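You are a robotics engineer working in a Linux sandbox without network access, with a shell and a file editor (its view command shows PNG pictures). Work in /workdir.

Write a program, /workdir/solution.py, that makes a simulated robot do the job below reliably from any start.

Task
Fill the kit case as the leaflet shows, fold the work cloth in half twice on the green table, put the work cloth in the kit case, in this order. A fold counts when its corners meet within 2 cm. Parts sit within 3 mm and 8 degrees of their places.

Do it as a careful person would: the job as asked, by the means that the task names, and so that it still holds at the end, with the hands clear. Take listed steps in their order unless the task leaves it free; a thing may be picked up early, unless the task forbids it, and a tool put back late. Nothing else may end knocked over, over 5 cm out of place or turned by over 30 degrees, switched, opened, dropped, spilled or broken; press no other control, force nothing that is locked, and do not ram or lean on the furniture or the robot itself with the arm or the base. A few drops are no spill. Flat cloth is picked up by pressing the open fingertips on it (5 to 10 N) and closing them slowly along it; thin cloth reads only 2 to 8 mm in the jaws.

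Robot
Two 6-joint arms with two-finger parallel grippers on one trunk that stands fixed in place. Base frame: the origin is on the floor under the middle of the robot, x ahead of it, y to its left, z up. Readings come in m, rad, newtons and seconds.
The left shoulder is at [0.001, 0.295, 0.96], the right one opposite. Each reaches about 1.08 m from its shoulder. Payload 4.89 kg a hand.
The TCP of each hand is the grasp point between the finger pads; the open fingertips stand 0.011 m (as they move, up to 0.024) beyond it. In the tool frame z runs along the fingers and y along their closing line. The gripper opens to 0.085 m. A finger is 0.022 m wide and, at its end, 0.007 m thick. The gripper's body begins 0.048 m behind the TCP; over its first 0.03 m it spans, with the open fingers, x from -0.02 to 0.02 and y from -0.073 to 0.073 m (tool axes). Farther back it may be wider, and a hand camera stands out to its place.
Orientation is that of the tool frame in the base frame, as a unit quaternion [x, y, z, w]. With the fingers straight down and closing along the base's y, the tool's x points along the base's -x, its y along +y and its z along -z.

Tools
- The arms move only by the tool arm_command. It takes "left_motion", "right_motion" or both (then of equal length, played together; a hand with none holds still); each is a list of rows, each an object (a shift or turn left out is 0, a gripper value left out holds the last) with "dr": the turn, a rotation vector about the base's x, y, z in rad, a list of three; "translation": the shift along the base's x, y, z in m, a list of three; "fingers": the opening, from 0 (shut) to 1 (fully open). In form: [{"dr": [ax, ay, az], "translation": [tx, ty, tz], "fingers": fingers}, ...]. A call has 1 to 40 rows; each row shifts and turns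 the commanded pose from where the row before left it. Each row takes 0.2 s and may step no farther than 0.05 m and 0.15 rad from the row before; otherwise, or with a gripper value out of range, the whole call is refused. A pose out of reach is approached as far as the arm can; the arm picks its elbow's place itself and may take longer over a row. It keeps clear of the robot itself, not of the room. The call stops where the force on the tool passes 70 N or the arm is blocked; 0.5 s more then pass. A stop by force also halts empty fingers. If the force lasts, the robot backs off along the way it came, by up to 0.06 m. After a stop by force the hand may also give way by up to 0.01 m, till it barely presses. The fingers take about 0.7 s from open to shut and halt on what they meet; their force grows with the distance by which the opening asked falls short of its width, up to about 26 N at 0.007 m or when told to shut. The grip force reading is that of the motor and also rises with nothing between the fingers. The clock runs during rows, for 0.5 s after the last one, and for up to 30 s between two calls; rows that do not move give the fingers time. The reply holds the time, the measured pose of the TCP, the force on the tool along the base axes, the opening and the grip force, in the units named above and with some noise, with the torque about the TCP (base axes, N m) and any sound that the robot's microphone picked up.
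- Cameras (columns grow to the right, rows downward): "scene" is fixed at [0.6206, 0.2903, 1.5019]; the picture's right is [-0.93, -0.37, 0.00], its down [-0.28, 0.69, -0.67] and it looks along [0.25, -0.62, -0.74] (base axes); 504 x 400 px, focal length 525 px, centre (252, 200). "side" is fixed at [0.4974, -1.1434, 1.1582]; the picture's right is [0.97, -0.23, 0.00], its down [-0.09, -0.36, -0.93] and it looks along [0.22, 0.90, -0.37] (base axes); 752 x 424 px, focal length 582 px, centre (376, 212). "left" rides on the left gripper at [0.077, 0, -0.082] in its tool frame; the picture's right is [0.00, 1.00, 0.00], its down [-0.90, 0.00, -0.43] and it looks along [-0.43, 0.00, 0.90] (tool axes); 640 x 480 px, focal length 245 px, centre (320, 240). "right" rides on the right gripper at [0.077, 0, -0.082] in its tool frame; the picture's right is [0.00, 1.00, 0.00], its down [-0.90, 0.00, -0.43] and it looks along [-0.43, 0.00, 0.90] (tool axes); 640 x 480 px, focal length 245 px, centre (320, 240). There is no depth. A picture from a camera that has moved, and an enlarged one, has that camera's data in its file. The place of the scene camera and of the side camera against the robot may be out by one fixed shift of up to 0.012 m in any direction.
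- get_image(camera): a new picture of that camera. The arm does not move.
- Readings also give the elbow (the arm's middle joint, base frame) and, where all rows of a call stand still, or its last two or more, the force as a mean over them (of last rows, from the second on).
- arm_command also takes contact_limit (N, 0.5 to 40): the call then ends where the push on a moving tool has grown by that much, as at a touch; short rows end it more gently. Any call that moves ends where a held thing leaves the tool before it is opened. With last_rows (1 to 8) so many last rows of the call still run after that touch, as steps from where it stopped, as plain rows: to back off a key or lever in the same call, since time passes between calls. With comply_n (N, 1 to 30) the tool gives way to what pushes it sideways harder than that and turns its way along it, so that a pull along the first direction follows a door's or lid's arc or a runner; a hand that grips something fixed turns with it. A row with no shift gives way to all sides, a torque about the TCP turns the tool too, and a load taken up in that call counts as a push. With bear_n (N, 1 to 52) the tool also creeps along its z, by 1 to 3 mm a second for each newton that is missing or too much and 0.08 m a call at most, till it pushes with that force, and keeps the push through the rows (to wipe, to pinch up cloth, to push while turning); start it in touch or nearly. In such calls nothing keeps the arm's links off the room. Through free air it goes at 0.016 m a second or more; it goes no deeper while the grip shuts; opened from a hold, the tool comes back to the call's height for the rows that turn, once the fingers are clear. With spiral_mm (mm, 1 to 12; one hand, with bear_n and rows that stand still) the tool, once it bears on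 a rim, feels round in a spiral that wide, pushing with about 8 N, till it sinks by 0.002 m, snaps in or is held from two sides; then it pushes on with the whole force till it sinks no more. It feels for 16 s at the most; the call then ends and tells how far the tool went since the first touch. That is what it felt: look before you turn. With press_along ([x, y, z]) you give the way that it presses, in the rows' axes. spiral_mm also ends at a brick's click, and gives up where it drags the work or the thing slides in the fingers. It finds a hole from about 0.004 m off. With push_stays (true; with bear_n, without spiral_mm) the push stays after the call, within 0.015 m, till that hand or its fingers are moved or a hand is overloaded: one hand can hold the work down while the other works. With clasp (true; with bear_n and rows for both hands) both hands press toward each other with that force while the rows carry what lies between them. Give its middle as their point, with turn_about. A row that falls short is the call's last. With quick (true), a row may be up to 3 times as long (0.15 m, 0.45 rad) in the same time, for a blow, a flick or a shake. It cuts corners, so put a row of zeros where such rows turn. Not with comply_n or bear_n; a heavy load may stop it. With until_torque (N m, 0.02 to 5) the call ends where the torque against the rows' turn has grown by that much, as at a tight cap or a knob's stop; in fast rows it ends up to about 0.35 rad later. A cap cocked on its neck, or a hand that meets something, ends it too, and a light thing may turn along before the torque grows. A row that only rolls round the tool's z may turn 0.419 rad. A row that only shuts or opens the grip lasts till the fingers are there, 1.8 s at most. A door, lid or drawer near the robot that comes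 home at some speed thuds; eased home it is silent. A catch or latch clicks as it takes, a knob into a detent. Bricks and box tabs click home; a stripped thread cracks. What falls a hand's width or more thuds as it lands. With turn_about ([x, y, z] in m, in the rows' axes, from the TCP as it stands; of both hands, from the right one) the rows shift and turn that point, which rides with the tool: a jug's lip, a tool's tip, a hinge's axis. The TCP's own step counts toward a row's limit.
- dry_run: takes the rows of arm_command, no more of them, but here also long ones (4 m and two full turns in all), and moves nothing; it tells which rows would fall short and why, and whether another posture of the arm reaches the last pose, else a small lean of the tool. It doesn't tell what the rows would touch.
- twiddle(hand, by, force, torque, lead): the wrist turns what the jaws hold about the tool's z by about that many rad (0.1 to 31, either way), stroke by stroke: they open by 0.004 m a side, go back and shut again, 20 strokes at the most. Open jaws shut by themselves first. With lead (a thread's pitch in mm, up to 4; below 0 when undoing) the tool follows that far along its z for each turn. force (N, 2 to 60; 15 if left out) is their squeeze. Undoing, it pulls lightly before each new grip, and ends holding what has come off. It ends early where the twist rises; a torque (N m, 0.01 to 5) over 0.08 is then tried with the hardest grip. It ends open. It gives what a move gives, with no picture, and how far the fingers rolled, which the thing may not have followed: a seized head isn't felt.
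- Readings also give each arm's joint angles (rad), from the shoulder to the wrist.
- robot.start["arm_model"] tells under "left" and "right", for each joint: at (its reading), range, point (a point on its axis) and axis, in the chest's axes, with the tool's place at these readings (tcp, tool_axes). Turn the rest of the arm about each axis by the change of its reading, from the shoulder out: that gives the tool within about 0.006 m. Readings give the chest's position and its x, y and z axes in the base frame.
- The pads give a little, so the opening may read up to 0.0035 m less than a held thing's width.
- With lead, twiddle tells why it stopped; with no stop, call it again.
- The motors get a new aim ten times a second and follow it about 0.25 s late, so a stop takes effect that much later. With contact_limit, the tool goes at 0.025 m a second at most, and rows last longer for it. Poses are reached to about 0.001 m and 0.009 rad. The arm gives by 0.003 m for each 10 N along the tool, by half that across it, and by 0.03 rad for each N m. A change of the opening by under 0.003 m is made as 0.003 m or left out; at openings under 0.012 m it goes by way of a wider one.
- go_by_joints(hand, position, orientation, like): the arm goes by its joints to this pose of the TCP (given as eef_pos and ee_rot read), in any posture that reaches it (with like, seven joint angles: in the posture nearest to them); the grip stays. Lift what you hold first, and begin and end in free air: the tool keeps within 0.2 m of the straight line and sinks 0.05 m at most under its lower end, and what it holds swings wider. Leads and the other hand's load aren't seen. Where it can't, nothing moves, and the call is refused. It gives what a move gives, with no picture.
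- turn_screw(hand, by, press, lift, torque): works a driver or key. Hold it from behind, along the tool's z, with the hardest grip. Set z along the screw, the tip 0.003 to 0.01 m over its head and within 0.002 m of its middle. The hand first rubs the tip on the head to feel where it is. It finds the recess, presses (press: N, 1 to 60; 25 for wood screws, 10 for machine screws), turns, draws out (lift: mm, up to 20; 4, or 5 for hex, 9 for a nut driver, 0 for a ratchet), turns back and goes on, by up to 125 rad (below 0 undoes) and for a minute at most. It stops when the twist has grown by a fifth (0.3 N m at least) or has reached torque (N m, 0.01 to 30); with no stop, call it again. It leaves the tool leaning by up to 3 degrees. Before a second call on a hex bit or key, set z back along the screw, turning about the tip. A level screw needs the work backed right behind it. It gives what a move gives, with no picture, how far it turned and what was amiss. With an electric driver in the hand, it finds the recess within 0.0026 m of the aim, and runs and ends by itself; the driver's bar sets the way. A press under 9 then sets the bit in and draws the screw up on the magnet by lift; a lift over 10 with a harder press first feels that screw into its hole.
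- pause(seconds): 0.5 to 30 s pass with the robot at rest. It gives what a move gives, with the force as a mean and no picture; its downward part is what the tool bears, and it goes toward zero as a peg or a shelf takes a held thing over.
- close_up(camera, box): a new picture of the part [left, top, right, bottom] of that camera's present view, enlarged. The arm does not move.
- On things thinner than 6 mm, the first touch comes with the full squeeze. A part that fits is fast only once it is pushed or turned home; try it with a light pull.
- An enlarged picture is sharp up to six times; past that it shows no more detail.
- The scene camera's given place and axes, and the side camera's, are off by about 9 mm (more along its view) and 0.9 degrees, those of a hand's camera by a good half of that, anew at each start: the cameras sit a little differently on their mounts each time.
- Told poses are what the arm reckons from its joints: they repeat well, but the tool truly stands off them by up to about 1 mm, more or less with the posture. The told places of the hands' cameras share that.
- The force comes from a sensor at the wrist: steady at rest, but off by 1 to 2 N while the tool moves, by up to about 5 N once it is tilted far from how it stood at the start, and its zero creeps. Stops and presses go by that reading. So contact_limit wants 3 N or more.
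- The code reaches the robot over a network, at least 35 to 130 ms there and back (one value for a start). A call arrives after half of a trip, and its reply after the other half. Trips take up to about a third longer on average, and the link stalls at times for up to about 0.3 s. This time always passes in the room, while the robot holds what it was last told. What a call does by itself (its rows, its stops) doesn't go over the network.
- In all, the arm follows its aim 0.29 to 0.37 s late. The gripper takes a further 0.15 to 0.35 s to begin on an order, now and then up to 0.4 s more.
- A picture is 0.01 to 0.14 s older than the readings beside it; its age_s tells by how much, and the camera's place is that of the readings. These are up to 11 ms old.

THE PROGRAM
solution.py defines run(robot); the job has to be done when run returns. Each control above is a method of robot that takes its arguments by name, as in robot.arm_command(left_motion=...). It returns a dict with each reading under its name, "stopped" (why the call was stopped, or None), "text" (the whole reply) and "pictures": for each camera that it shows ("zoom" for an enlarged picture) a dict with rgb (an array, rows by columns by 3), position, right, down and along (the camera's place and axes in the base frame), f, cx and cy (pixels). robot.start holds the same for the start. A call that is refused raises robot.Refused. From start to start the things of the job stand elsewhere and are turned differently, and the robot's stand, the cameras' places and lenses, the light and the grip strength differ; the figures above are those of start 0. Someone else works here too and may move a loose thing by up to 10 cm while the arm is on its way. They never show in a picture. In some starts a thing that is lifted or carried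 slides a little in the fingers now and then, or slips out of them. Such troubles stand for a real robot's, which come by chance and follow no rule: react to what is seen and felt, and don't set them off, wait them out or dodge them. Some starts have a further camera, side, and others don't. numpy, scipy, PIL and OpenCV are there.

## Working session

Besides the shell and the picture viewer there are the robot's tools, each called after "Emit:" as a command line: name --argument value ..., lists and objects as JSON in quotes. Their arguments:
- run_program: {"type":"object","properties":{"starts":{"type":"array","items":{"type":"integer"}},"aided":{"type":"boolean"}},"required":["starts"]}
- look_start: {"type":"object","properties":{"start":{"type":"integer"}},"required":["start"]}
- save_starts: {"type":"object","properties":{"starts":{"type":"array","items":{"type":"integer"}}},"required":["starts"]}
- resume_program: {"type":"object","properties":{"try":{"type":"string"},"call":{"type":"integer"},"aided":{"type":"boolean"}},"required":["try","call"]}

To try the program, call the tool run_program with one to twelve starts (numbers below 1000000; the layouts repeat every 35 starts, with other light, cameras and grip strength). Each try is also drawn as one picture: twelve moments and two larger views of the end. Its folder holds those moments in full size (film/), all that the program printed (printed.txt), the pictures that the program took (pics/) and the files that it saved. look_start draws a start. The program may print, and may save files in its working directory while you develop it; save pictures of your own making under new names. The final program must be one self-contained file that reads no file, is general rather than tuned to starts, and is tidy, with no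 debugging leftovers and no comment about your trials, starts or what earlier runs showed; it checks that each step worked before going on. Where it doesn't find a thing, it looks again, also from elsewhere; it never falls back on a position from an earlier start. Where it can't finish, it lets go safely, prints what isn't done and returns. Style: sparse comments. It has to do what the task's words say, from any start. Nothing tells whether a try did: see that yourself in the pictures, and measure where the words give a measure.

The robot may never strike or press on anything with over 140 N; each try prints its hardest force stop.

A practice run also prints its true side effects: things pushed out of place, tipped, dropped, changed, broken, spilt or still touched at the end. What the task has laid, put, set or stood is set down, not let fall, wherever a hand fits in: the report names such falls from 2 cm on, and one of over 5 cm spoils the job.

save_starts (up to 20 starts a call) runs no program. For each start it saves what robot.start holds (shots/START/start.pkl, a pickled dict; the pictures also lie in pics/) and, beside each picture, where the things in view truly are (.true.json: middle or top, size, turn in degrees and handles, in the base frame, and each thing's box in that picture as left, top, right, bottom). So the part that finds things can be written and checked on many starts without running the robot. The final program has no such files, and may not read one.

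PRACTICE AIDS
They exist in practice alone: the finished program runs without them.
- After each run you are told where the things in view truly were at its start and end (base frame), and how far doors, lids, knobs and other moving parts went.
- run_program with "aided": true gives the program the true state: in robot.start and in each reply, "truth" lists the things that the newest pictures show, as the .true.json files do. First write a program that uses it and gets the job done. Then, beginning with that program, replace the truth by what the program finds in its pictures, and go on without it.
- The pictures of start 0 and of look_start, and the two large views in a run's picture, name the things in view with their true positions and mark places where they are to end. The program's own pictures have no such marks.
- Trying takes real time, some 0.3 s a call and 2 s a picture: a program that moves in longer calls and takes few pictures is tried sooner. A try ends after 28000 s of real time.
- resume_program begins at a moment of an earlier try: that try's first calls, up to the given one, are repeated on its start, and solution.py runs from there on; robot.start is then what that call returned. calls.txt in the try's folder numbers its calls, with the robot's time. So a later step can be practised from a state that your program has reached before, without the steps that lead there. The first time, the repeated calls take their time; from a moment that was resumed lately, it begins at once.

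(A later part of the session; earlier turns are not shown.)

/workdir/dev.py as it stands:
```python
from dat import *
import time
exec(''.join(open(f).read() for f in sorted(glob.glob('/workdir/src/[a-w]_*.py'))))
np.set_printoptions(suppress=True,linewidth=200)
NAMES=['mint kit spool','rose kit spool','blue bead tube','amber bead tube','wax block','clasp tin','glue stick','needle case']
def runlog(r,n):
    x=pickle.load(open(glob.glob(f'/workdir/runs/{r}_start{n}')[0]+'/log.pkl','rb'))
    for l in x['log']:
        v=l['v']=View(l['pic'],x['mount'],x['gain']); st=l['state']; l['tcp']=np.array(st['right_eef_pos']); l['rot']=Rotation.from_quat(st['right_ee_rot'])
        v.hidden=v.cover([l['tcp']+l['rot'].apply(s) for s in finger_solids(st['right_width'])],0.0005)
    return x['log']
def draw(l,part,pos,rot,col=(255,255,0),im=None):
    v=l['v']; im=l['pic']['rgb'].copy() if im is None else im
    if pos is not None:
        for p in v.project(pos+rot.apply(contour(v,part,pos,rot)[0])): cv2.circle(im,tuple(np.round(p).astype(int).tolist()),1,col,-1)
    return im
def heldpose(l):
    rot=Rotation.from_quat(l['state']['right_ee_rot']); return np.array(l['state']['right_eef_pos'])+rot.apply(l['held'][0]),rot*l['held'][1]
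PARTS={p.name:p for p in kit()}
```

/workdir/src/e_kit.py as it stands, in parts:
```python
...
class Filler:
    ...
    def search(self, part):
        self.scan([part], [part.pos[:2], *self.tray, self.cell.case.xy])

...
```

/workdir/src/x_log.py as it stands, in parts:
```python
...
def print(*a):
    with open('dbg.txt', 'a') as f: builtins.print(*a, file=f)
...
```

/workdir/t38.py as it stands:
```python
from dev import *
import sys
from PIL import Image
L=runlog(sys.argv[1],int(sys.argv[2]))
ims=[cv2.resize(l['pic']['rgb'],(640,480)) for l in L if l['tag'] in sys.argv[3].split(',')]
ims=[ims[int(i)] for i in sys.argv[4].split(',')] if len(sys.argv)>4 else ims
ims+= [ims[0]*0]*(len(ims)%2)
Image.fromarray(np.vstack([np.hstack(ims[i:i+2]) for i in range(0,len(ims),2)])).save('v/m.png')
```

Emit:
run_program --starts '[218,215,210,70,207,205,62,223,221,69,204,225]' --aided true

```text
start 218: the program ran to its end; ended at 203 s after 99 calls; force stops 0; side effects: none; picture: runs/064_start218/film.png
truly, at the start (base frame, m): kit case middle [0.783, -0.14, 0.755], turned -90.0 degrees; amber bead tube middle [0.79, 0.02, 0.772], turned -88.0 degrees; rose kit spool middle [0.726, 0.018, 0.766], turned -88.0 degrees; mint kit spool middle [0.787, 0.086, 0.766], turned -88.0 degrees; blue bead tube middle [0.723, 0.084, 0.772], turned -88.0 degrees; clasp tin middle [0.654, 0.016, 0.759], turned -88.0 degrees; needle case middle [0.848, 0.023, 0.77], turned -88.0 degrees; glue stick middle [0.845, 0.089, 0.775], turned -88.0 degrees; wax block middle [0.651, 0.083, 0.76], turned 2.0 degrees; work cloth middle [0.836, -0.446, 0.741], its own corners [[0.689, -0.324, 0.741], [0.713, -0.584, 0.741], [0.975, -0.562, 0.741], [0.951, -0.303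, 0.741]], 100% lying open; green table top [0.9, 0.005, 0.74], turned -90.0 degrees; kit case top [0.847, -0.141, 0.746], turned -90.0 degrees; teal t-shirt middle [0.758, 0.367, 0.762], its own corners (two of the hem, then the upper outer ends) [[0.706, 0.36, 0.745], [0.725, 0.368, 0.742], [0.795, 0.309, 0.741], [0.673, 0.445, 0.741]], the middle of its top edge [0.805, 0.411, 0.742], 23% lying open; goods tray middle [0.742, 0.051, 0.746], turned -88.0 degrees; calculator middle [0.45, -0.73, 0.81], turned 174.0 degrees
truly, at the end (base frame, m): kit case middle [0.783, -0.14, 0.755], turned -90.0 degrees; amber bead tube middle [0.79, 0.02, 0.772], turned -88.0 degrees; rose kit spool middle [0.726, 0.018, 0.766], turned -88.0 degrees; mint kit spool middle [0.787, 0.086, 0.766], turned -88.0 degrees; blue bead tube middle [0.723, 0.084, 0.772], turned -88.0 degrees; clasp tin middle [0.654, 0.016, 0.759], turned -88.0 degrees; needle case middle [0.848, 0.023, 0.77], turned -88.0 degrees; glue stick middle [0.845, 0.089, 0.775], turned -88.0 degrees; wax block middle [0.651, 0.083, 0.76], turned 2.0 degrees; work cloth middle [0.848, -0.132, 0.753], its own corners [[0.804, -0.206, 0.747], [0.786, -0.183, 0.75], [0.786, -0.2, 0.749], [0.788, -0.197, 0.747]], 28% lying open; green table top [0.9, 0.005, 0.74], turned -90.0 degrees; kit case top [0.847, -0.141, 0.746], turned -90.0 degrees; kit leaflet middle [1.075, -0.001, 0.873], turned -91.0 degrees; goods tray middle [0.742, 0.051, 0.746], turned -88.0 degrees; teal t-shirt middle [0.758, 0.367, 0.762], its own corners (two of the hem, then the upper outer ends) [[0.706, 0.36, 0.745], [0.725, 0.368, 0.742], [0.795, 0.309, 0.741], [0.673, 0.445, 0.741]], the middle of its top edge [0.805, 0.411, 0.742], 23%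 lying open

start 215: the program ran to its end; ended at 206 s after 108 calls; force stops 0; side effects: none; picture: runs/064_start215/film.png
truly, at the start (base frame, m): kit case middle [0.75, -0.206, 0.755], turned -95.0 degrees; amber bead tube middle [0.787, -0.031, 0.772], turned -91.0 degrees; rose kit spool middle [0.723, -0.03, 0.766], turned -91.0 degrees; mint kit spool middle [0.788, 0.035, 0.766], turned -91.0 degrees; blue bead tube middle [0.724, 0.036, 0.772], turned -91.0 degrees; clasp tin middle [0.651, -0.028, 0.759], turned -91.0 degrees; needle case middle [0.845, -0.032, 0.77], turned -91.0 degrees; glue stick middle [0.846, 0.034, 0.775], turned -91.0 degrees; wax block middle [0.652, 0.039, 0.76], turned -1.0 degrees; work cloth middle [0.825, -0.493, 0.741], its own corners [[0.712, -0.339, 0.741], [0.671, -0.596, 0.741], [0.93, -0.641, 0.741], [0.971, -0.384, 0.741]], 100% lying open; green table top [0.9, -0.045, 0.74], turned -90.0 degrees; kit case top [0.814, -0.211, 0.746], turned -95.0 degrees; goods tray middle [0.742, 0.003, 0.746], turned -91.0 degrees; calculator middle [0.45, -0.78, 0.81], turned 174.0 degrees
truly, at the end (base frame, m): kit case middle [0.75, -0.206, 0.755], turned -95.0 degrees; amber bead tube middle [0.787, -0.031, 0.772], turned -91.0 degrees; rose kit spool middle [0.723, -0.03, 0.766], turned -91.0 degrees; mint kit spool middle [0.788, 0.035, 0.766], turned -91.0 degrees; blue bead tube middle [0.724, 0.036, 0.772], turned -91.0 degrees; clasp tin middle [0.651, -0.028, 0.759], turned -91.0 degrees; needle case middle [0.845, -0.032, 0.77], turned -91.0 degrees; glue stick middle [0.846, 0.034, 0.775], turned -91.0 degrees; wax block middle [0.652, 0.039, 0.76], turned -1.0 degrees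; work cloth middle [0.812, -0.209, 0.751], its own corners [[0.742, -0.264, 0.747], [0.742, -0.262, 0.753], [0.743, -0.267, 0.751], [0.747, -0.264, 0.749]], 27% lying open; green table top [0.9, -0.045, 0.74], turned -90.0 degrees; kit case top [0.814, -0.211, 0.746], turned -95.0 degrees; kit leaflet middle [1.094, -0.177, 0.873], turned -93.0 degrees; goods tray middle [0.742, 0.003, 0.746], turned -91.0 degrees; teal t-shirt middle [0.758, 0.317, 0.762], its own corners (two of the hem, then the upper outer ends) [[0.706, 0.31, 0.745], [0.725, 0.318, 0.742], [0.795, 0.259, 0.741], [0.673, 0.395, 0.741]], the middle of its top edge [0.805, 0.361, 0.742], 23% lying open

start 210: the program ran to its end; ended at 233 s after 108 calls; force stops 0; side effects: none; picture: runs/064_start210/film.png
truly, at the start (base frame, m): kit case middle [0.79, -0.303, 0.755], turned -85.0 degrees; amber bead tube middle [0.814, -0.135, 0.772], turned -90.0 degrees; rose kit spool middle [0.75, -0.135, 0.766], turned -90.0 degrees; mint kit spool middle [0.815, -0.069, 0.766], turned -90.0 degrees; blue bead tube middle [0.751, -0.069, 0.772], turned -90.0 degrees; clasp tin middle [0.678, -0.133, 0.759], turned -90.0 degrees; needle case middle [0.872, -0.135, 0.77], turned -90.0 degrees; glue stick middle [0.873, -0.069, 0.775], turned -90.0 degrees; wax block middle [0.679, -0.066, 0.76], turned 0.0 degrees; work cloth middle [0.831, -0.6, 0.741], its own corners [[0.685, -0.477, 0.741], [0.706, -0.736, 0.741], [0.968, -0.719, 0.741], [0.947, -0.46, 0.741]], 100% lying open; green table top [0.9, -0.145, 0.74], turned -90.0 degrees; kit case top [0.854, -0.297, 0.746], turned -85.0 degrees; teal t-shirt middle [0.757, 0.217, 0.762], its own corners (two of the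 hem, then the upper outer ends) [[0.706, 0.21, 0.745], [0.725, 0.219, 0.742], [0.795, 0.16, 0.741], [0.673, 0.295, 0.741]], the middle of its top edge [0.805, 0.261, 0.742], 23% lying open; goods tray middle [0.769, -0.102, 0.746], turned -90.0 degrees
truly, at the end (base frame, m): kit case middle [0.79, -0.303, 0.755], turned -85.0 degrees; amber bead tube middle [0.814, -0.135, 0.772], turned -90.0 degrees; rose kit spool middle [0.75, -0.135, 0.766], turned -90.0 degrees; mint kit spool middle [0.815, -0.069, 0.766], turned -90.0 degrees; blue bead tube middle [0.751, -0.069, 0.772], turned -90.0 degrees; clasp tin middle [0.678, -0.133, 0.759], turned -90.0 degrees; needle case middle [0.872, -0.135, 0.77], turned -90.0 degrees; glue stick middle [0.873, -0.069, 0.775], turned -90.0 degrees; wax block middle [0.679, -0.066, 0.76], turned 0.0 degrees; work cloth middle [0.86, -0.301, 0.754], its own corners [[0.82, -0.382, 0.747], [0.798, -0.346, 0.75], [0.8, -0.366, 0.75], [0.796, -0.372, 0.747]], 28% lying open; green table top [0.9, -0.145, 0.74], turned -90.0 degrees; kit case top [0.854, -0.297, 0.746], turned -85.0 degrees; kit leaflet middle [1.09, -0.18, 0.873], turned -91.0 degrees; goods tray middle [0.769, -0.102, 0.746], turned -90.0 degrees; teal t-shirt middle [0.757, 0.217, 0.762], its own corners (two of the hem, then the upper outer ends) [[0.706, 0.21, 0.745], [0.725, 0.219, 0.742], [0.795, 0.16, 0.741], [0.673, 0.295, 0.741]], the middle of its top edge [0.805, 0.261, 0.742], 23% lying open

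start 70: the program ran to its end; ended at 204 s after 114 calls; force stops 0; side effects: none; picture: runs/064_start70/film.png
truly, at the start (base frame, m): kit case middle [0.79, -0.303, 0.755], turned -85.0 degrees; amber bead tube middle [0.814, -0.135, 0.772], turned -90.0 degrees; rose kit spool middle [0.75, -0.135, 0.766], turned -90.0 degrees; mint kit spool middle [0.815, -0.069, 0.766], turned -90.0 degrees; blue bead tube middle [0.751, -0.069, 0.772], turned -90.0 degrees; clasp tin middle [0.678, -0.133, 0.759], turned -90.0 degrees; needle case middle [0.872, -0.135, 0.77], turned -90.0 degrees; glue stick middle [0.873, -0.069, 0.775], turned -90.0 degrees; wax block middle [0.679, -0.066, 0.76], turned 0.0 degrees; work cloth middle [0.831, -0.6, 0.741], its own corners [[0.685, -0.477, 0.741], [0.706, -0.736, 0.741], [0.968, -0.719, 0.741], [0.947, -0.46, 0.741]], 100% lying open; green table top [0.9, -0.145, 0.74], turned -90.0 degrees; kit case top [0.854, -0.297, 0.746], turned -85.0 degrees; goods tray middle [0.769, -0.102, 0.746], turned -90.0 degrees; teal t-shirt middle [0.757, 0.217, 0.762], its own corners (two of the hem, then the upper outer ends) [[0.706, 0.21, 0.745], [0.725, 0.219, 0.742], [0.795, 0.16, 0.741], [0.673, 0.295, 0.741]], the middle of its top edge [0.805, 0.261, 0.742], 23% lying open
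truly, at the end (base frame, m): kit case middle [0.79, -0.303, 0.755], turned -85.0 degrees; amber bead tube middle [0.814, -0.135, 0.772], turned -90.0 degrees; rose kit spool middle [0.75, -0.135, 0.766], turned -90.0 degrees; mint kit spool middle [0.815, -0.069, 0.766], turned -90.0 degrees; blue bead tube middle [0.751, -0.069, 0.772], turned -90.0 degrees; clasp tin middle [0.678, -0.133, 0.759], turned -90.0 degrees; needle case middle [0.872, -0.135, 0.77], turned -90.0 degrees; glue stick middle [0.873, -0.069, 0.775], turned -90.0 degrees; wax block middle [0.679, -0.066, 0.76], turned 0.0 degrees; work cloth middle [0.856, -0.295, 0.752], its own corners [[0.799, -0.364, 0.747], [0.798, -0.355, 0.752], [0.796, -0.363, 0.751], [0.802, -0.363, 0.749]], 27% lying open; green table top [0.9, -0.145, 0.74], turned -90.0 degrees; kit case top [0.854, -0.297, 0.746], turned -85.0 degrees; kit leaflet middle [1.09, -0.18, 0.873], turned -91.0 degrees; goods tray middle [0.769, -0.102, 0.746], turned -90.0 degrees; teal t-shirt middle [0.757, 0.217, 0.762], its own corners (two of the hem, then the upper outer ends) [[0.706, 0.21, 0.745], [0.725, 0.219, 0.742], [0.795, 0.16, 0.741], [0.673, 0.295, 0.741]], the middle of its top edge [0.805, 0.261, 0.742], 23% lying open

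start 207: the program ran to its end; ended at 196 s after 99 calls; force stops 0; side effects: none; picture: runs/064_start207/film.png
truly, at the start (base frame, m): kit case middle [0.785, -0.151, 0.755], turned -93.0 degrees; amber bead tube middle [0.799, 0.02, 0.772], turned -90.0 degrees; rose kit spool middle [0.735, 0.02, 0.766], turned -90.0 degrees; mint kit spool middle [0.799, 0.086, 0.766], turned -90.0 degrees; blue bead tube middle [0.735, 0.086, 0.772], turned -90.0 degrees; clasp tin middle [0.663, 0.022, 0.759], turned -90.0 degrees; needle case middle [0.857, 0.02, 0.77], turned -90.0 degrees; glue stick middle [0.857, 0.086, 0.775], turned -90.0 degrees; wax block middle [0.663, 0.089, 0.76], turned 0.0 degrees; work cloth middle [0.793, -0.432, 0.741], its own corners [[0.634, -0.325, 0.741], [0.683, -0.581, 0.741], [0.942, -0.535, 0.741], [0.893, -0.28, 0.741]], 100% lying open; green table top [0.9, 0.005, 0.74], turned -90.0 degrees; kit case top [0.848, -0.155, 0.746], turned -93.0 degrees; goods tray middle [0.753, 0.053, 0.746], turned -90.0 degrees; teal t-shirt middle [0.757, 0.367, 0.762], its own corners (two of the hem, then the upper outer ends) [[0.706, 0.36, 0.745], [0.725, 0.369, 0.742], [0.795, 0.31, 0.741], [0.673, 0.445, 0.741]], the middle of its top edge [0.805, 0.411, 0.742], 23% lying open
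truly, at the end (base frame, m): kit case middle [0.785, -0.151, 0.755], turned -93.0 degrees; amber bead tube middle [0.799, 0.02, 0.772], turned -90.0 degrees; rose kit spool middle [0.735, 0.02, 0.766], turned -90.0 degrees; mint kit spool middle [0.799, 0.086, 0.766], turned -90.0 degrees; blue bead tube middle [0.735, 0.086, 0.772], turned -90.0 degrees; clasp tin middle [0.663, 0.022, 0.759], turned -90.0 degrees; needle case middle [0.857, 0.02, 0.77], turned -90.0 degrees; glue stick middle [0.857, 0.086, 0.775], turned -90.0 degrees; wax block middle [0.663, 0.089, 0.76], turned 0.0 degrees; work cloth middle [0.852, -0.156, 0.754], its own corners [[0.809, -0.233, 0.747], [0.788, -0.198, 0.75], [0.788, -0.216, 0.75], [0.789, -0.221, 0.747]], 27% lying open; green table top [0.9, 0.005, 0.74], turned -90.0 degrees; kit case top [0.848, -0.155, 0.746], turned -93.0 degrees; kit leaflet middle [1.108, -0.166, 0.873], turned -89.0 degrees; goods tray middle [0.753, 0.053, 0.746], turned -90.0 degrees; teal t-shirt middle [0.757, 0.367, 0.762], its own corners (two of the hem, then the upper outer ends) [[0.706, 0.36, 0.745], [0.725, 0.369, 0.742], [0.795, 0.31, 0.741], [0.673, 0.445, 0.741]], the middle of its top edge [0.805, 0.411, 0.742], 23% lying open

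start 205: the program ran to its end; ended at 215 s after 108 calls; force stops 0; side effects: none; picture: runs/064_start205/film.png
truly, at the start (base frame, m): kit case middle [0.777, -0.261, 0.755], turned -92.0 degrees; amber bead tube middle [0.833, -0.086, 0.772], turned -90.0 degrees; rose kit spool middle [0.769, -0.086, 0.766], turned -90.0 degrees; mint kit spool middle [0.834, -0.02, 0.766], turned -90.0 degrees; blue bead tube middle [0.77, -0.02, 0.772], turned -90.0 degrees; clasp tin middle [0.697, -0.085, 0.759], turned -90.0 degrees; needle case middle [0.891, -0.086, 0.77], turned -90.0 degrees; glue stick middle [0.892, -0.02, 0.775], turned -90.0 degrees; wax block middle [0.698, -0.018, 0.76], turned 0.0 degrees; work cloth middle [0.813, -0.521, 0.741], its own corners [[0.694, -0.372, 0.741], [0.664, -0.63, 0.741], [0.925, -0.664, 0.741], [0.955, -0.406, 0.741]], 100% lying open; green table top [0.9, -0.095, 0.74], turned -90.0 degrees; kit case top [0.841, -0.263, 0.746], turned -92.0 degrees; teal t-shirt middle [0.757, 0.267, 0.762], its own corners (two of the hem, then the upper outer ends) [[0.706, 0.26, 0.745], [0.725, 0.268, 0.742], [0.795, 0.209, 0.741], [0.673, 0.345, 0.741]], the middle of its top edge [0.805, 0.311, 0.742], 23% lying open; goods tray middle [0.788, -0.053, 0.746], turned -90.0 degrees; calculator middle [0.45, -0.83, 0.81], turned 174.0 degrees
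truly, at the end (base frame, m): kit case middle [0.777, -0.261, 0.755], turned -92.0 degrees; amber bead tube middle [0.833, -0.086, 0.772], turned -90.0 degrees; rose kit spool middle [0.769, -0.086, 0.766], turned -90.0 degrees; mint kit spool middle [0.834, -0.02, 0.766], turned -90.0 degrees; blue bead tube middle [0.77, -0.02, 0.772], turned -90.0 degrees; clasp tin middle [0.697, -0.085, 0.759], turned -90.0 degrees; needle case middle [0.891, -0.086, 0.77], turned -90.0 degrees; glue stick middle [0.892, -0.02, 0.775], turned -90.0 degrees; wax block middle [0.698, -0.018, 0.76], turned 0.0 degrees; work cloth middle [0.843, -0.258, 0.753], its own corners [[0.784, -0.323, 0.747], [0.776, -0.308, 0.752], [0.78, -0.323, 0.75], [0.781, -0.316, 0.748]], 27% lying open; green table top [0.9, -0.095, 0.74], turned -90.0 degrees; kit case top [0.841, -0.263, 0.746], turned -92.0 degrees; kit leaflet middle [1.068, -0.232, 0.873], turned -91.0 degrees; goods tray middle [0.788, -0.053, 0.746], turned -90.0 degrees; teal t-shirt middle [0.757, 0.267, 0.762], its own corners (two of the hem, then the upper outer ends) [[0.706, 0.26, 0.745], [0.725, 0.268, 0.742], [0.795, 0.209, 0.741], [0.673, 0.345, 0.741]], the middle of its top edge [0.805, 0.311, 0.742], 23% lying open

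start 62: the program ran to its end; ended at 196 s after 99 calls; force stops 0; side effects: none; picture: runs/064_start62/film.png
truly, at the start (base frame, m): kit case middle [0.773, -0.192, 0.755], turned -88.0 degrees; amber bead tube middle [0.801, -0.033, 0.772], turned -90.0 degrees; rose kit spool middle [0.737, -0.033, 0.766], turned -90.0 degrees; mint kit spool middle [0.801, 0.033, 0.766], turned -90.0 degrees; blue bead tube middle [0.737, 0.033, 0.772], turned -90.0 degrees; clasp tin middle [0.665, -0.032, 0.759], turned -90.0 degrees; needle case middle [0.859, -0.033, 0.77], turned -90.0 degrees; glue stick middle [0.859, 0.033, 0.775], turned -90.0 degrees; wax block middle [0.665, 0.035, 0.76], turned 0.0 degrees; work cloth middle [0.792, -0.481, 0.741], its own corners [[0.689, -0.32, 0.741], [0.633, -0.574, 0.741], [0.888, -0.634, 0.741], [0.945, -0.38, 0.741]], 100% lying open; green table top [0.9, -0.045, 0.74], turned -90.0 degrees; kit case top [0.836, -0.189, 0.746], turned -88.0 degrees; goods tray middle [0.755, 0.0, 0.746], turned -90.0 degrees; calculator middle [0.45, -0.78, 0.81], turned 174.0 degrees; teal t-shirt middle [0.757, 0.317, 0.762], its own corners (two of the hem, then the upper outer ends) [[0.706, 0.31, 0.745], [0.725, 0.319, 0.742], [0.795, 0.26, 0.741], [0.673, 0.395, 0.741]], the middle of its top edge [0.805, 0.361, 0.742], 23% lying open
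truly, at the end (base frame, m): kit case middle [0.773, -0.192, 0.755], turned -88.0 degrees; amber bead tube middle [0.801, -0.033, 0.772], turned -90.0 degrees; rose kit spool middle [0.737, -0.033, 0.766], turned -90.0 degrees; mint kit spool middle [0.801, 0.033, 0.766], turned -90.0 degrees; blue bead tube middle [0.737, 0.033, 0.772], turned -90.0 degrees; clasp tin middle [0.665, -0.032, 0.759], turned -90.0 degrees; needle case middle [0.859, -0.033, 0.77], turned -90.0 degrees; glue stick middle [0.859, 0.033, 0.775], turned -90.0 degrees; wax block middle [0.665, 0.035, 0.76], turned 0.0 degrees; work cloth middle [0.839, -0.188, 0.751], its own corners [[0.794, -0.262, 0.747], [0.776, -0.239, 0.751], [0.775, -0.254, 0.749], [0.777, -0.255, 0.747]], 28% lying open; green table top [0.9, -0.045, 0.74], turned -90.0 degrees; kit case top [0.836, -0.189, 0.746], turned -88.0 degrees; kit leaflet middle [1.091, -0.107, 0.873], turned -97.0 degrees; goods tray middle [0.755, 0.0, 0.746], turned -90.0 degrees; teal t-shirt middle [0.757, 0.317, 0.762], its own corners (two of the hem, then the upper outer ends) [[0.706, 0.31, 0.745], [0.725, 0.319, 0.742], [0.795, 0.26, 0.741], [0.673, 0.395, 0.741]], the middle of its top edge [0.805, 0.361, 0.742], 23% lying open

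start 223: the program ran to its end; ended at 194 s after 99 calls; force stops 0; side effects: none; picture: runs/064_start223/film.png
truly, at the start (base frame, m): kit case middle [0.747, -0.139, 0.755], turned -91.0 degrees; amber bead tube middle [0.801, 0.017, 0.772], turned -90.0 degrees; rose kit spool middle [0.737, 0.017, 0.766], turned -90.0 degrees; mint kit spool middle [0.801, 0.083, 0.766], turned -90.0 degrees; blue bead tube middle [0.737, 0.083, 0.772], turned -90.0 degrees; clasp tin middle [0.665, 0.018, 0.759], turned -90.0 degrees; needle case middle [0.859, 0.017, 0.77], turned -90.0 degrees; glue stick middle [0.859, 0.083, 0.775], turned -90.0 degrees; wax block middle [0.665, 0.085, 0.76], turned 0.0 degrees; work cloth middle [0.831, -0.413, 0.741], its own corners [[0.707, -0.268, 0.741], [0.686, -0.528, 0.741], [0.948, -0.552, 0.741], [0.968, -0.292, 0.741]], 100% lying open; green table top [0.9, 0.005, 0.74], turned -90.0 degrees; kit case top [0.811, -0.14, 0.746], turned -91.0 degrees; goods tray middle [0.755, 0.05, 0.746], turned -90.0 degrees; teal t-shirt middle [0.758, 0.367, 0.762], its own corners (two of the hem, then the upper outer ends) [[0.706, 0.36, 0.745], [0.725, 0.368, 0.742], [0.795, 0.309, 0.741], [0.673, 0.445, 0.741]], the middle of its top edge [0.805, 0.411, 0.742], 23% lying open; calculator middle [0.45, -0.73, 0.81], turned 174.0 degrees
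truly, at the end (base frame, m): kit case middle [0.747, -0.139, 0.755], turned -91.0 degrees; amber bead tube middle [0.801, 0.017, 0.772], turned -90.0 degrees; rose kit spool middle [0.737, 0.017, 0.766], turned -90.0 degrees; mint kit spool middle [0.801, 0.083, 0.766], turned -90.0 degrees; blue bead tube middle [0.737, 0.083, 0.772], turned -90.0 degrees; clasp tin middle [0.665, 0.018, 0.759], turned -90.0 degrees; needle case middle [0.859, 0.017, 0.77], turned -90.0 degrees; glue stick middle [0.859, 0.083, 0.775], turned -90.0 degrees; wax block middle [0.665, 0.085, 0.76], turned 0.0 degrees; work cloth middle [0.811, -0.14, 0.751], its own corners [[0.743, -0.198, 0.747], [0.745, -0.195, 0.752], [0.743, -0.197, 0.751], [0.749, -0.199, 0.748]], 27% lying open; green table top [0.9, 0.005, 0.74], turned -90.0 degrees; kit case top [0.811, -0.14, 0.746], turned -91.0 degrees; kit leaflet middle [1.102, -0.089, 0.873], turned -94.0 degrees; goods tray middle [0.755, 0.05, 0.746], turned -90.0 degrees; teal t-shirt middle [0.758, 0.367, 0.762], its own corners (two of the hem, then the upper outer ends) [[0.706, 0.36, 0.745], [0.725, 0.368, 0.742], [0.795, 0.309, 0.741], [0.673, 0.445, 0.741]], the middle of its top edge [0.805, 0.411, 0.742], 23% lying open

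start 221: the program ran to its end; ended at 205 s after 99 calls; force stops 0; side effects: none; picture: runs/064_start221/film.png
truly, at the start (base frame, m): kit case middle [0.778, -0.158, 0.755], turned -89.0 degrees; amber bead tube middle [0.806, 0.018, 0.772], turned -94.0 degrees; rose kit spool middle [0.742, 0.022, 0.766], turned -94.0 degrees; mint kit spool middle [0.81, 0.084, 0.766], turned -94.0 degrees; blue bead tube middle [0.747, 0.088, 0.772], turned -94.0 degrees; clasp tin middle [0.671, 0.027, 0.759], turned -94.0 degrees; needle case middle [0.864, 0.014, 0.77], turned -94.0 degrees; glue stick middle [0.868, 0.08, 0.775], turned -94.0 degrees; wax block middle [0.675, 0.094, 0.76], turned -4.0 degrees; work cloth middle [0.795, -0.442, 0.741], its own corners [[0.672, -0.296, 0.741], [0.649, -0.555, 0.741], [0.911, -0.582, 0.741], [0.933, -0.323, 0.741]], 100% lying open; green table top [0.9, 0.005, 0.74], turned -90.0 degrees; kit case top [0.842, -0.157, 0.746], turned -89.0 degrees; calculator middle [0.45, -0.73, 0.81], turned 174.0 degrees
truly, at the end (base frame, m): kit case middle [0.778, -0.158, 0.755], turned -89.0 degrees; amber bead tube middle [0.806, 0.018, 0.772], turned -94.0 degrees; rose kit spool middle [0.742, 0.022, 0.766], turned -94.0 degrees; mint kit spool middle [0.81, 0.084, 0.766], turned -94.0 degrees; blue bead tube middle [0.747, 0.088, 0.772], turned -94.0 degrees; clasp tin middle [0.671, 0.027, 0.759], turned -94.0 degrees; needle case middle [0.864, 0.014, 0.77], turned -94.0 degrees; glue stick middle [0.868, 0.08, 0.775], turned -94.0 degrees; wax block middle [0.675, 0.094, 0.76], turned -4.0 degrees; work cloth middle [0.842, -0.159, 0.751], its own corners [[0.777, -0.22, 0.747], [0.776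, -0.218, 0.752], [0.777, -0.22, 0.751], [0.786, -0.222, 0.749]], 27% lying open; green table top [0.9, 0.005, 0.74], turned -90.0 degrees; kit case top [0.842, -0.157, 0.746], turned -89.0 degrees; kit leaflet middle [1.087, -0.158, 0.873], turned -82.0 degrees; goods tray middle [0.762, 0.054, 0.746], turned -94.0 degrees; teal t-shirt middle [0.758, 0.367, 0.762], its own corners (two of the hem, then the upper outer ends) [[0.706, 0.36, 0.745], [0.725, 0.368, 0.742], [0.795, 0.309, 0.741], [0.673, 0.445, 0.741]], the middle of its top edge [0.805, 0.411, 0.742], 23% lying open

start 69: the program ran to its end; ended at 208 s after 108 calls; force stops 0; side effects: none; picture: runs/064_start69/film.png
truly, at the start (base frame, m): kit case middle [0.808, -0.263, 0.755], turned -94.0 degrees; amber bead tube middle [0.867, -0.084, 0.772], turned -90.0 degrees; rose kit spool middle [0.803, -0.083, 0.766], turned -90.0 degrees; mint kit spool middle [0.868, -0.018, 0.766], turned -90.0 degrees; blue bead tube middle [0.804, -0.017, 0.772], turned -90.0 degrees; clasp tin middle [0.731, -0.082, 0.759], turned -90.0 degrees; needle case middle [0.925, -0.084, 0.77], turned -90.0 degrees; glue stick middle [0.926, -0.018, 0.775], turned -90.0 degrees; wax block middle [0.732, -0.015, 0.76], turned 0.0 degrees; work cloth middle [0.78, -0.555, 0.741], its own corners [[0.647, -0.418, 0.741], [0.643, -0.679, 0.741], [0.906, -0.686, 0.741], [0.909, -0.426, 0.741]], 100% lying open; green table top [0.95, -0.095, 0.74], turned -90.0 degrees; kit case top [0.872, -0.268, 0.746], turned -94.0 degrees; calculator middle [0.5, -0.83, 0.81], turned 174.0 degrees; goods tray middle [0.822, -0.051, 0.746], turned -90.0 degrees; order card middle [0.32, -0.82, 0.8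], turned 176.0 degrees; rubber stamp middle [0.53, -0.95, 0.839], turned -172.0 degrees
truly, at the end (base frame, m): kit case middle [0.808, -0.263, 0.755], turned -94.0 degrees; amber bead tube middle [0.867, -0.084, 0.772], turned -90.0 degrees; rose kit spool middle [0.803, -0.083, 0.766], turned -90.0 degrees; mint kit spool middle [0.868, -0.018, 0.766], turned -90.0 degrees; blue bead tube middle [0.804, -0.017, 0.772], turned -90.0 degrees; clasp tin middle [0.731, -0.082, 0.759], turned -90.0 degrees; needle case middle [0.925, -0.084, 0.77], turned -90.0 degrees; glue stick middle [0.926, -0.018, 0.775], turned -90.0 degrees; wax block middle [0.732, -0.015, 0.76], turned 0.0 degrees; work cloth middle [0.875, -0.267, 0.751], its own corners [[0.824, -0.341, 0.747], [0.807, -0.307, 0.751], [0.805, -0.324, 0.749], [0.802, -0.326, 0.747]], 30% lying open; green table top [0.95, -0.095, 0.74], turned -90.0 degrees; kit case top [0.872, -0.268, 0.746], turned -94.0 degrees; kit leaflet middle [1.094, -0.187, 0.873], turned -89.0 degrees; goods tray middle [0.822, -0.051, 0.746], turned -90.0 degrees

start 204: the program ran to its end; ended at 210 s after 109 calls; force stops 0; side effects: none; picture: runs/064_start204/film.png
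truly, at the start (base frame, m): kit case middle [0.76, -0.301, 0.755], turned -93.0 degrees; amber bead tube middle [0.82, -0.13, 0.772], turned -88.0 degrees; rose kit spool middle [0.756, -0.133, 0.766], turned -88.0 degrees; mint kit spool middle [0.818, -0.064, 0.766], turned -88.0 degrees; blue bead tube middle [0.754, -0.067, 0.772], turned -88.0 degrees; clasp tin middle [0.684, -0.134, 0.759], turned -88.0 degrees; needle case middle [0.878, -0.128, 0.77], turned -88.0 degrees; glue stick middle [0.876, -0.062, 0.775], turned -88.0 degrees; wax block middle [0.682, -0.067, 0.76], turned 2.0 degrees; work cloth middle [0.806, -0.573, 0.741], its own corners [[0.673, -0.436, 0.741], [0.669, -0.697, 0.741], [0.931, -0.705, 0.741], [0.936, -0.445, 0.741]], 100% lying open; green table top [0.9, -0.145, 0.74], turned -90.0 degrees; kit case top [0.824, -0.304, 0.746], turned -93.0 degrees; teal t-shirt middle [0.757, 0.217, 0.762], its own corners (two of the hem, then the upper outer ends) [[0.706, 0.21, 0.745], [0.725, 0.219, 0.742], [0.795, 0.16, 0.741], [0.673, 0.295, 0.741]], the middle of its top edge [0.805, 0.261, 0.742], 23% lying open; goods tray middle [0.773, -0.099, 0.746], turned -88.0 degrees
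truly, at the end (base frame, m): kit case middle [0.76, -0.301, 0.755], turned -93.0 degrees; amber bead tube middle [0.82, -0.13, 0.772], turned -88.0 degrees; rose kit spool middle [0.756, -0.133, 0.766], turned -88.0 degrees; mint kit spool middle [0.818, -0.064, 0.766], turned -88.0 degrees; blue bead tube middle [0.754, -0.067, 0.772], turned -88.0 degrees; clasp tin middle [0.684, -0.134, 0.759], turned -88.0 degrees; needle case middle [0.878, -0.128, 0.77], turned -88.0 degrees; glue stick middle [0.876, -0.062, 0.775], turned -88.0 degrees; wax block middle [0.682, -0.067, 0.76], turned 2.0 degrees; work cloth middle [0.821, -0.304, 0.751], its own corners [[0.756, -0.365, 0.747], [0.759, -0.353, 0.752], [0.754, -0.362, 0.751], [0.754, -0.366, 0.749]], 28% lying open; green table top [0.9, -0.145, 0.74], turned -90.0 degrees; kit case top [0.824, -0.304, 0.746], turned -93.0 degrees; kit leaflet middle [1.089, -0.324, 0.873], turned -89.0 degrees; goods tray middle [0.773, -0.099, 0.746], turned -88.0 degrees; teal t-shirt middle [0.757, 0.217, 0.762], its own corners (two of the hem, then the upper outer ends) [[0.706, 0.21, 0.745], [0.725, 0.219, 0.742], [0.795, 0.16, 0.741], [0.673, 0.295, 0.741]], the middle of its top edge [0.805, 0.261, 0.742], 23% lying open

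start 225: the program ran to its end; ended at 199 s after 99 calls; force stops 0; side effects: none; picture: runs/064_start225/film.png
truly, at the start (base frame, m): kit case middle [0.775, -0.151, 0.755], turned -95.0 degrees; amber bead tube middle [0.835, 0.022, 0.772], turned -88.0 degrees; rose kit spool middle [0.771, 0.02, 0.766], turned -88.0 degrees; mint kit spool middle [0.833, 0.088, 0.766], turned -88.0 degrees; blue bead tube middle [0.769, 0.086, 0.772], turned -88.0 degrees; clasp tin middle [0.699, 0.019, 0.759], turned -88.0 degrees; needle case middle [0.893, 0.024, 0.77], turned -88.0 degrees; glue stick middle [0.891, 0.09, 0.775], turned -88.0 degrees; wax block middle [0.697, 0.086, 0.76], turned 2.0 degrees; work cloth middle [0.766, -0.431, 0.741], its own corners [[0.633, -0.295, 0.741], [0.629, -0.555, 0.741], [0.892, -0.563, 0.741], [0.896, -0.302, 0.741]], 100% lying open; green table top [0.9, 0.005, 0.74], turned -90.0 degrees; kit case top [0.839, -0.157, 0.746], turned -95.0 degrees; goods tray middle [0.788, 0.054, 0.746], turned -88.0 degrees; calculator middle [0.45, -0.73, 0.81], turned 174.0 degrees; teal t-shirt middle [0.757, 0.367, 0.762], its own corners (two of the hem, then the upper outer ends) [[0.706, 0.36, 0.745], [0.725, 0.369, 0.742], [0.795, 0.31, 0.741], [0.673, 0.445, 0.741]], the middle of its top edge [0.805, 0.411, 0.742], 23% lying open
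truly, at the end (base frame, m): kit case middle [0.775, -0.151, 0.755], turned -95.0 degrees; amber bead tube middle [0.835, 0.022, 0.772], turned -88.0 degrees; rose kit spool middle [0.771, 0.02, 0.766], turned -88.0 degrees; mint kit spool middle [0.833, 0.088, 0.766], turned -88.0 degrees; blue bead tube middle [0.769, 0.086, 0.772], turned -88.0 degrees; clasp tin middle [0.699, 0.019, 0.759], turned -88.0 degrees; needle case middle [0.893, 0.024, 0.77], turned -88.0 degrees; glue stick middle [0.891, 0.09, 0.775], turned -88.0 degrees; wax block middle [0.697, 0.086, 0.76], turned 2.0 degrees; work cloth middle [0.838, -0.151, 0.752], its own corners [[0.775, -0.213, 0.747], [0.768, -0.194, 0.751], [0.77, -0.211, 0.751], [0.768, -0.203, 0.747]], 28% lying open; green table top [0.9, 0.005, 0.74], turned -90.0 degrees; kit case top [0.839, -0.157, 0.746], turned -95.0 degrees; kit leaflet middle [1.104, -0.084, 0.873], turned -93.0 degrees; goods tray middle [0.788, 0.054, 0.746], turned -88.0 degrees; teal t-shirt middle [0.757, 0.367, 0.762], its own corners (two of the hem, then the upper outer ends) [[0.706, 0.36, 0.745], [0.725, 0.369, 0.742], [0.795, 0.31, 0.741], [0.673, 0.445, 0.741]], the middle of its top edge [0.805, 0.411, 0.742], 23% lying open
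```

```bash
cd /workdir && for f in runs/064*/dbg.txt; do echo "${f:9:8} $(grep -h "RES fold1" $f | cut -c11-38) $(grep -h "RES fold2" $f | grep -o "max [0-9.]*") w $(grep "pinch scoop" $f | awk '{print $5}' | tr '\n' ' ') $(grep "RES end" $f | cut -c5-60) | $(sed -n '/^stow/,/pinch scoop/p' $f | grep "truth pairs" | tail -1 | sed 's/.*\] \[\[/[[/')"; done; cat runs/064_start218/calls.txt | tail -18 | tr '\n' ';'; python3 t38.py 064 207 stow,bay
```

```text
start204 L [-1. -2.] R [ 7. -1.] mid  max 9.0 w 2.4 4.0  end max 14.0 centre [-0.  1.] z 5.0 [1. 6. 5. 3.] | [[47, -65, -20], [51, -60, 2], [52, -65, -12], [51, -64, -15]]
start205 L [ 4. -7.] R [-0. -6.] mid  max 14.0 w 2.3 4.0  end max 18.0 centre [5. 6.] z 7.0 [1. 6. 4. 2.] | [[57, -55, -7], [48, -63, 6], [60, -59, -2], [51, -59, -1]]
start207 L [ 15. -11.] R [  2. -11.]  max 24.0 w 2.4 5.6  end max 41.0 centre [6. 0.] z 8.0 [1. 4. 4. 1.] | [[51, -51, -25], [43, -63, 4], [54, -64, -7], [51, -65, -9]]
start210 L [ 25. -15.] R [ -0. -15.]  max 37.0 w 2.5 5.0  end max 42.0 centre [ 9. -4.] z 8.0 [1. 4. 4. 1.] | [[42, -46, -37], [39, -61, 6], [52, -62, -9], [51, -68, -12]]
start215 L [-5. -2.] R [ 0. -2.] mid  max 8.0 w 2.4 4.0  end max 7.0 centre [-2.  2.] z 5.0 [1. 7. 5. 3.] | [[51, -69, -3], [51, -67, 5], [55, -66, 1], [50, -64, 0]]
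start218 L [ 14. -11.] R [  2. -10.]  max 25.0 w 2.5 4.0  end max 29.0 centre [4. 8.] z 7.0 [1. 4. 3. 1.] | [[65, -45, -10], [47, -61, 5], [60, -63, 1], [56, -60, -1]]
start221 L [-10.   1.] R [2. 2.] mid  max 10.0 w 2.4 4.9  end max 11.0 centre [ 0. -0.] z 5.0 [1. 6. 5. 3.] | [[49, -68, -6], [51, -67, 2], [53, -67, -2], [52, -59, -4]]
start223 L [-6.  0.] R [2. 1.] mid [- max 8.0 w 2.4 4.4  end max 7.0 centre [1. 1.] z 5.0 [1. 6. 5. 2.] | [[45, -68, -17], [49, -65, -1], [47, -67, -11], [47, -61, -15]]
start225 L [  8. -10.] R [-1. -9.] mi max 16.0 w 2.3 4.8  end max 21.0 centre [1. 6.] z 6.0 [1. 5. 5. 1.] | [[51, -58, -19], [46, -64, 5], [57, -62, -6], [48, -65, -4]]
start62/ L [ 16. -10.] R [ 3. -8.] mi max 25.0 w 2.4 5.3  end max 30.0 centre [4. 2.] z 5.0 [1. 5. 3. 1.] | [[53, -48, -23], [45, -61, 5], [56, -64, -5], [54, -61, -7]]
start69/ L [ 23. -14.] R [  2. -14.]  max 36.0 w 2.3 3.9  end max 38.0 centre [5. 1.] z 5.0 [1. 5. 3. 1.] | [[55, -45, -28], [39, -63, 5], [53, -66, -7], [52, -67, -11]]
start70/ L [-3. -4.] R [ 3. -3.] mid  max 8.0 w 2.3 3.9  end max 10.0 centre [4. 2.] z 6.0 [1. 6. 5. 3.] | [[54, -64, -8], [51, -63, 6], [58, -66, -3], [52, -61, -4]]
82 166.6 s arm_command;83 167.8 s arm_command;84 167.9 s close_up;85 170.8 s arm_command;86 172.0 s arm_command;87 172.1 s get_image;88 176.3 s arm_command;89 180.2 s arm_command;90 183.8 s arm_command;91 189.0 s arm_command;92 190.2 s arm_command;93 190.3 s close_up;94 195.3 s arm_command;95 197.1 s arm_command;96 199.3 s arm_command;97 201.2 s arm_command;98 202.4 s arm_command;99 202.5 s close_up;
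```

View /workdir/v/m.png

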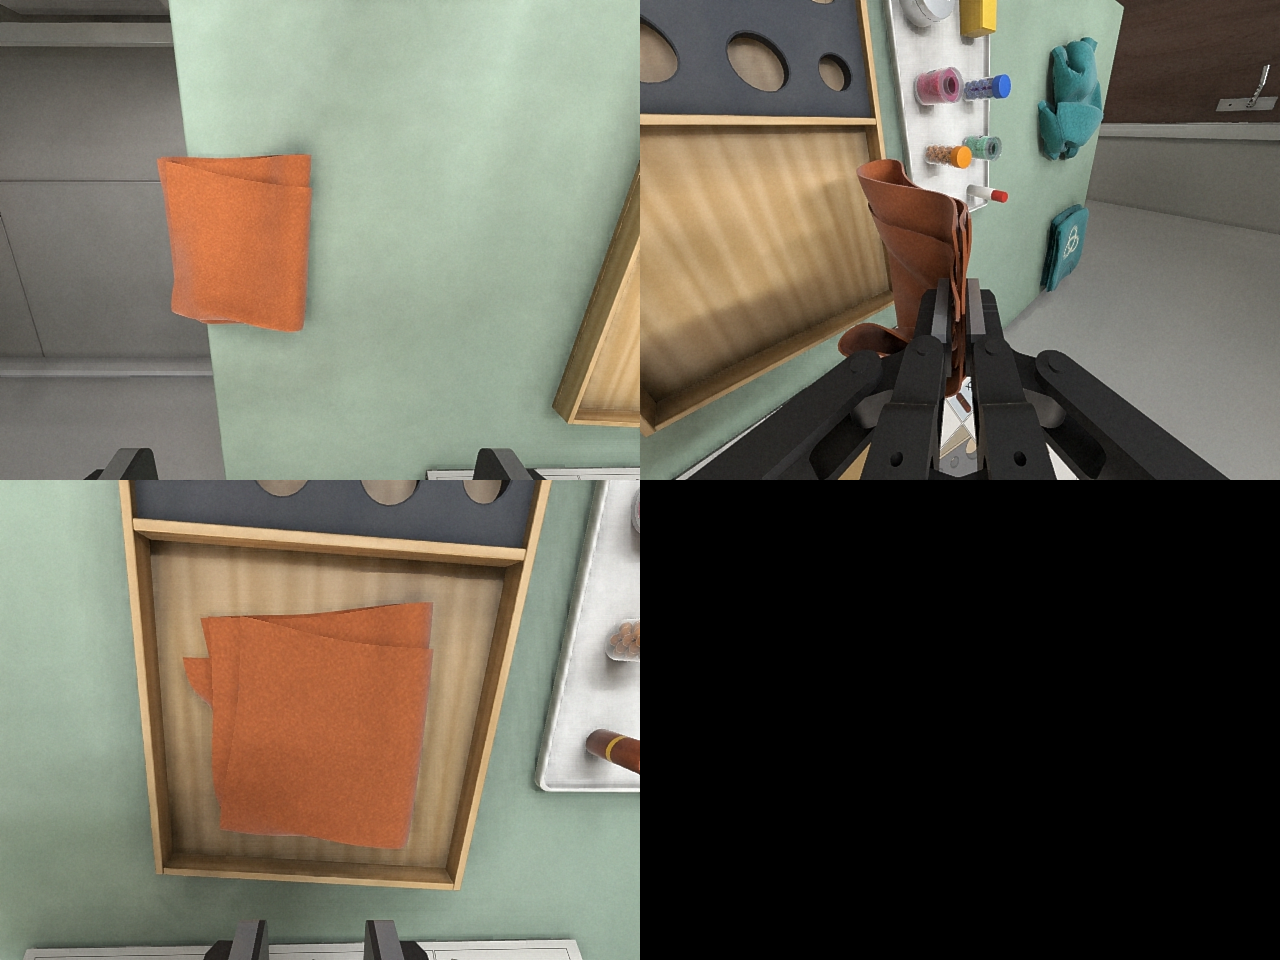

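```bash
cd /workdir && cat > t42.py <<'EOF'
import glob,re,ast
rows=[]
for f in sorted(glob.glob('runs/0[3-9]*/dbg.txt')):
    t=open(f).read()
    m=re.search(r'NOTE hands (\[\[.*?\]\]) bias (\S+) (\S+)',t); e=re.search(r'RES fold1 L \[(.*?)\] R \[(.*?)\]',t)
    s=re.search(r'lean (\d+)',t); w=re.search(r'pinch \[\d+\] \w+ (\[.*\])',t)
    if m and e and m[3]=='0.102': rows.append((ast.literal_eval(m[1]),[float(v) for v in e[1].split()],[float(v) for v in e[2].split()],f[5:-8],m[2],s[1],[x[0] for x in ast.literal_eval(w[1])]))
import sys
k=int(sys.argv[1])
rows.sort(key=lambda r:r[0][k][0])
for r in rows[:22]+rows[-22:]: print(r[0][k],r[0][1-k][0],r[1+k],r[2-k],*r[3:])
print(len(rows))
EOF
python3 t42.py 0; cat src/x_f3.py
```

```text
[-4.2, 90.3] -1.6 [25.0, -15.0] [-0.0, -15.0] 064_start210 -3.0 40 [1.4, 2.2]
[-2.7, 91.7] -1.2 [23.0, -14.0] [2.0, -14.0] 064_start69 -3.0 35 [1.6, 2.0]
[-2.5, 91.2] -0.4 [4.0, -7.0] [-0.0, -6.0] 064_start205 -3.0 35 [2.3, 2.3]
[-1.5, 90.1] 1.1 [15.0, -11.0] [2.0, -11.0] 064_start207 -3.0 25 [2.0, 2.0]
[-1.3, 92.2] -1.7 [-1.0, -2.0] [7.0, -1.0] 064_start204 -3.0 35 [1.6, 2.0]
[-1.3, 91.8] 0.0 [14.0, -11.0] [2.0, -10.0] 064_start218 -3.0 25 [1.5, 2.1]
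[-1.3, 90.0] -1.1 [8.0, -10.0] [-1.0, -9.0] 064_start225 -3.0 25 [2.1, 2.1]
[-1.1, 90.6] -0.0 [16.0, -10.0] [3.0, -8.0] 064_start62 -3.0 30 [1.5, 2.0]
[-0.6, 93.0] 2.1 [-3.0, -4.0] [3.0, -3.0] 064_start70 -3.0 45 [2.1, 2.1]
[-0.4, 90.5] 1.9 [-5.0, -2.0] [0.0, -2.0] 064_start215 -3.0 25 [2.0, 2.0]
[-0.1, 91.4] -2.9 [-4.0, 1.0] [3.0, 1.0] 052_start14 0.3 30 [1.6, 1.9]
[0.5, 91.7] -0.9 [-6.0, -0.0] [3.0, 0.0] 063_start217 0.0 30 [2.0, 2.0]
[1.0, 91.1] 2.2 [-10.0, 1.0] [2.0, 2.0] 064_start221 -3.0 25 [1.9, 1.9]
[1.1, 92.4] 1.3 [-6.0, -0.0] [1.0, 0.0] 063_start224 0.0 30 [2.3, 2.0]
[1.2, 90.7] 1.3 [-6.0, 0.0] [2.0, 1.0] 064_start223 -3.0 25 [2.0, 2.4]
[1.9, 90.9] 1.7 [-8.0, 0.0] [1.0, 1.0] 052_start33 0.5 25 [2.2, 2.2]
[1.9, 91.3] -1.2 [-7.0, 1.0] [2.0, 1.0] 063_start218 0.0 25 [2.1, 2.1]
[2.0, 92.2] -3.2 [-4.0, 1.0] [3.0, 1.0] 059_start208 2.5 30 [1.9, 1.9]
[2.0, 92.3] -1.9 [-4.0, -1.0] [3.0, -0.0] 059_start210 2.5 40 [1.4, 2.2]
[2.0, 90.1] -1.0 [-8.0, -1.0] [0.0, 2.0] 060_start19 2.5 35 [1.5, 1.9]
[2.1, 91.7] -1.1 [-6.0, 0.0] [1.0, -0.0] 059_start209 2.5 35 [2.0, 2.4]
[2.3, 90.3] 1.8 [-6.0, 0.0] [3.0, 1.0] 063_start200 0.0 25 [1.9, 1.9]
[3.9, 91.6] 0.3 [-4.0, -1.0] [2.0, -1.0] 059_start203 2.5 30 [2.1, 2.1]
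[3.9, 92.7] -1.4 [2.0, 5.0] [8.0, -22.0] 059_start204 2.5 35 [1.6, 2.0]
[3.9, 91.8] -2.2 [-2.0, 0.0] [3.0, -0.0] 059_start205 2.5 35 [2.0, 2.0]
[4.0, 92.4] 0.6 [-2.0, -1.0] [1.0, -1.0] 054_start52 2.5 30 [1.9, 1.9]
[4.0, 91.7] -1.4 [-8.0, 1.0] [2.0, 2.0] 054_start61 2.5 25 [1.9, 1.9]
[4.2, 92.0] -2.9 [-7.0, 0.0] [1.0, -0.0] 061_start204 2.5 35 [1.6, 2.0]
[4.3, 90.7] -0.6 [-9.0, 0.0] [2.0, 3.0] 052_start19 3.6 35 [1.9, 1.9]
[4.3, 91.2] 0.1 [-6.0, -1.0] [0.0, 0.0] 054_start62 2.5 30 [2.0, 2.0]
[4.3, 91.9] 0.2 [-5.0, -1.0] [1.0, -0.0] 059_start202 2.5 30 [2.0, 2.0]
[4.4, 90.4] 1.3 [-4.0, -1.0] [0.0, 1.0] 054_start56 2.5 25 [2.0, 2.0]
[4.4, 89.8] -0.3 [-5.0, -1.0] [-2.0, -1.0] 059_start207 2.5 25 [2.0, 2.0]
[4.7, 91.6] 2.7 [-4.0, -0.0] [1.0, 1.0] 054_start59 2.5 30 [2.1, 2.1]
[4.9, 90.6] 1.1 [-7.0, -0.0] [0.0, 0.0] 053_start7 2.5 35 [2.0, 2.0]
[5.1, 92.8] 1.4 [-5.0, -1.0] [1.0, -1.0] 054_start48 2.5 25 [2.0, 2.0]
[5.1, 92.8] 1.6 [-9.0, -0.0] [0.0, 2.0] 055_start70 2.5 45 [2.1, 2.1]
[5.3, 93.4] 0.1 [-5.0, -0.0] [0.0, 0.0] 052_start5 4.7 30 [2.1, 2.1]
[5.3, 91.1] 2.0 [-5.0, -1.0] [2.0, -1.0] 054_start57 2.5 25 [2.1, 2.1]
[5.3, 90.8] 1.5 [-8.0, 0.0] [1.0, 2.0] 055_start63 2.5 25 [1.9, 2.6]
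[5.4, 91.5] 0.9 [-7.0, 1.0] [1.0, 1.0] 059_start206 2.5 30 [2.0, 2.0]
[5.7, 91.3] 2.5 [-3.0, -2.0] [1.0, -1.0] 055_start72 2.5 25 [2.0, 2.0]
[6.2, 93.0] 2.8 [-4.0, -1.0] [0.0, 0.0] 054_start50 2.5 25 [2.1, 2.1]
[6.6, 92.5] 3.2 [-7.0, -0.0] [1.0, 1.0] 060_start29 2.5 35 [2.0, 2.4]
75
LAYS = {
 'cur': [(-0.01, 0.105, 40), (-0.06, 0.08, 45), (-0.11, 0.045, 50), (-0.14, 0.022, 50)],
 'steep': [(0.0, 0.095, 40), (-0.06, 0.08, 45), (-0.11, 0.045, 50), (-0.14, 0.022, 50)],
 'shal': [(-0.03, 0.105, 40), (-0.065, 0.08, 45), (-0.11, 0.045, 50), (-0.14, 0.022, 50)],
}
def pairs(tag):
    SPY.get_image(camera='right')
    C = C3(); F = LAST['F']; B = LAST['off']; order = np.argsort((B[:, 0] > 0.05) * 10 - B[:, 1]); P = F.local(C)[order] * 1e3
    print('TR', tag, 'L', (P[2] - P[0]).round().astype(int).tolist(), 'R', (P[3] - P[1]).round().astype(int).tolist(), 'x', P[:2, 0].round().astype(int).tolist())
_stance = Folder.stance
def stance(s):
    LAST['st'] = _stance(s); return LAST['st']
Folder.stance = stance
_carry = Folder.carry
def carry(s, paths, step):
    st = LAST['st']
    if len(paths['right']) == 3: return _carry(s, paths, step)
    for k in range(4):
        for name, lay in LAYS.items():
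            _carry(s, st.path(lay), 0.012); pairs(name)
            if not _carry(s, st.path([(-0.1, 0.07, 45), (-0.06, 0.125, 40), *Stance.LIFT]), 0.02): return False
    return _carry(s, paths, step)
Folder.carry = carry
def run(robot):
    global SPY
    SPY = Spy(robot); cell = Cell(SPY); SPY.cell = cell
    try:
        cell.survey()
        for p in cell.parts: p.seated = True; p.pos = level(cell.case.world(p.pocket), FLOOR)
        f = Folder(cell); f.survey(); f.lay_out(); f.first_fold(); f.lay_out()
    except Trouble as e:
        print('TROUBLE', e); builtins.print('TROUBLE', e)
```

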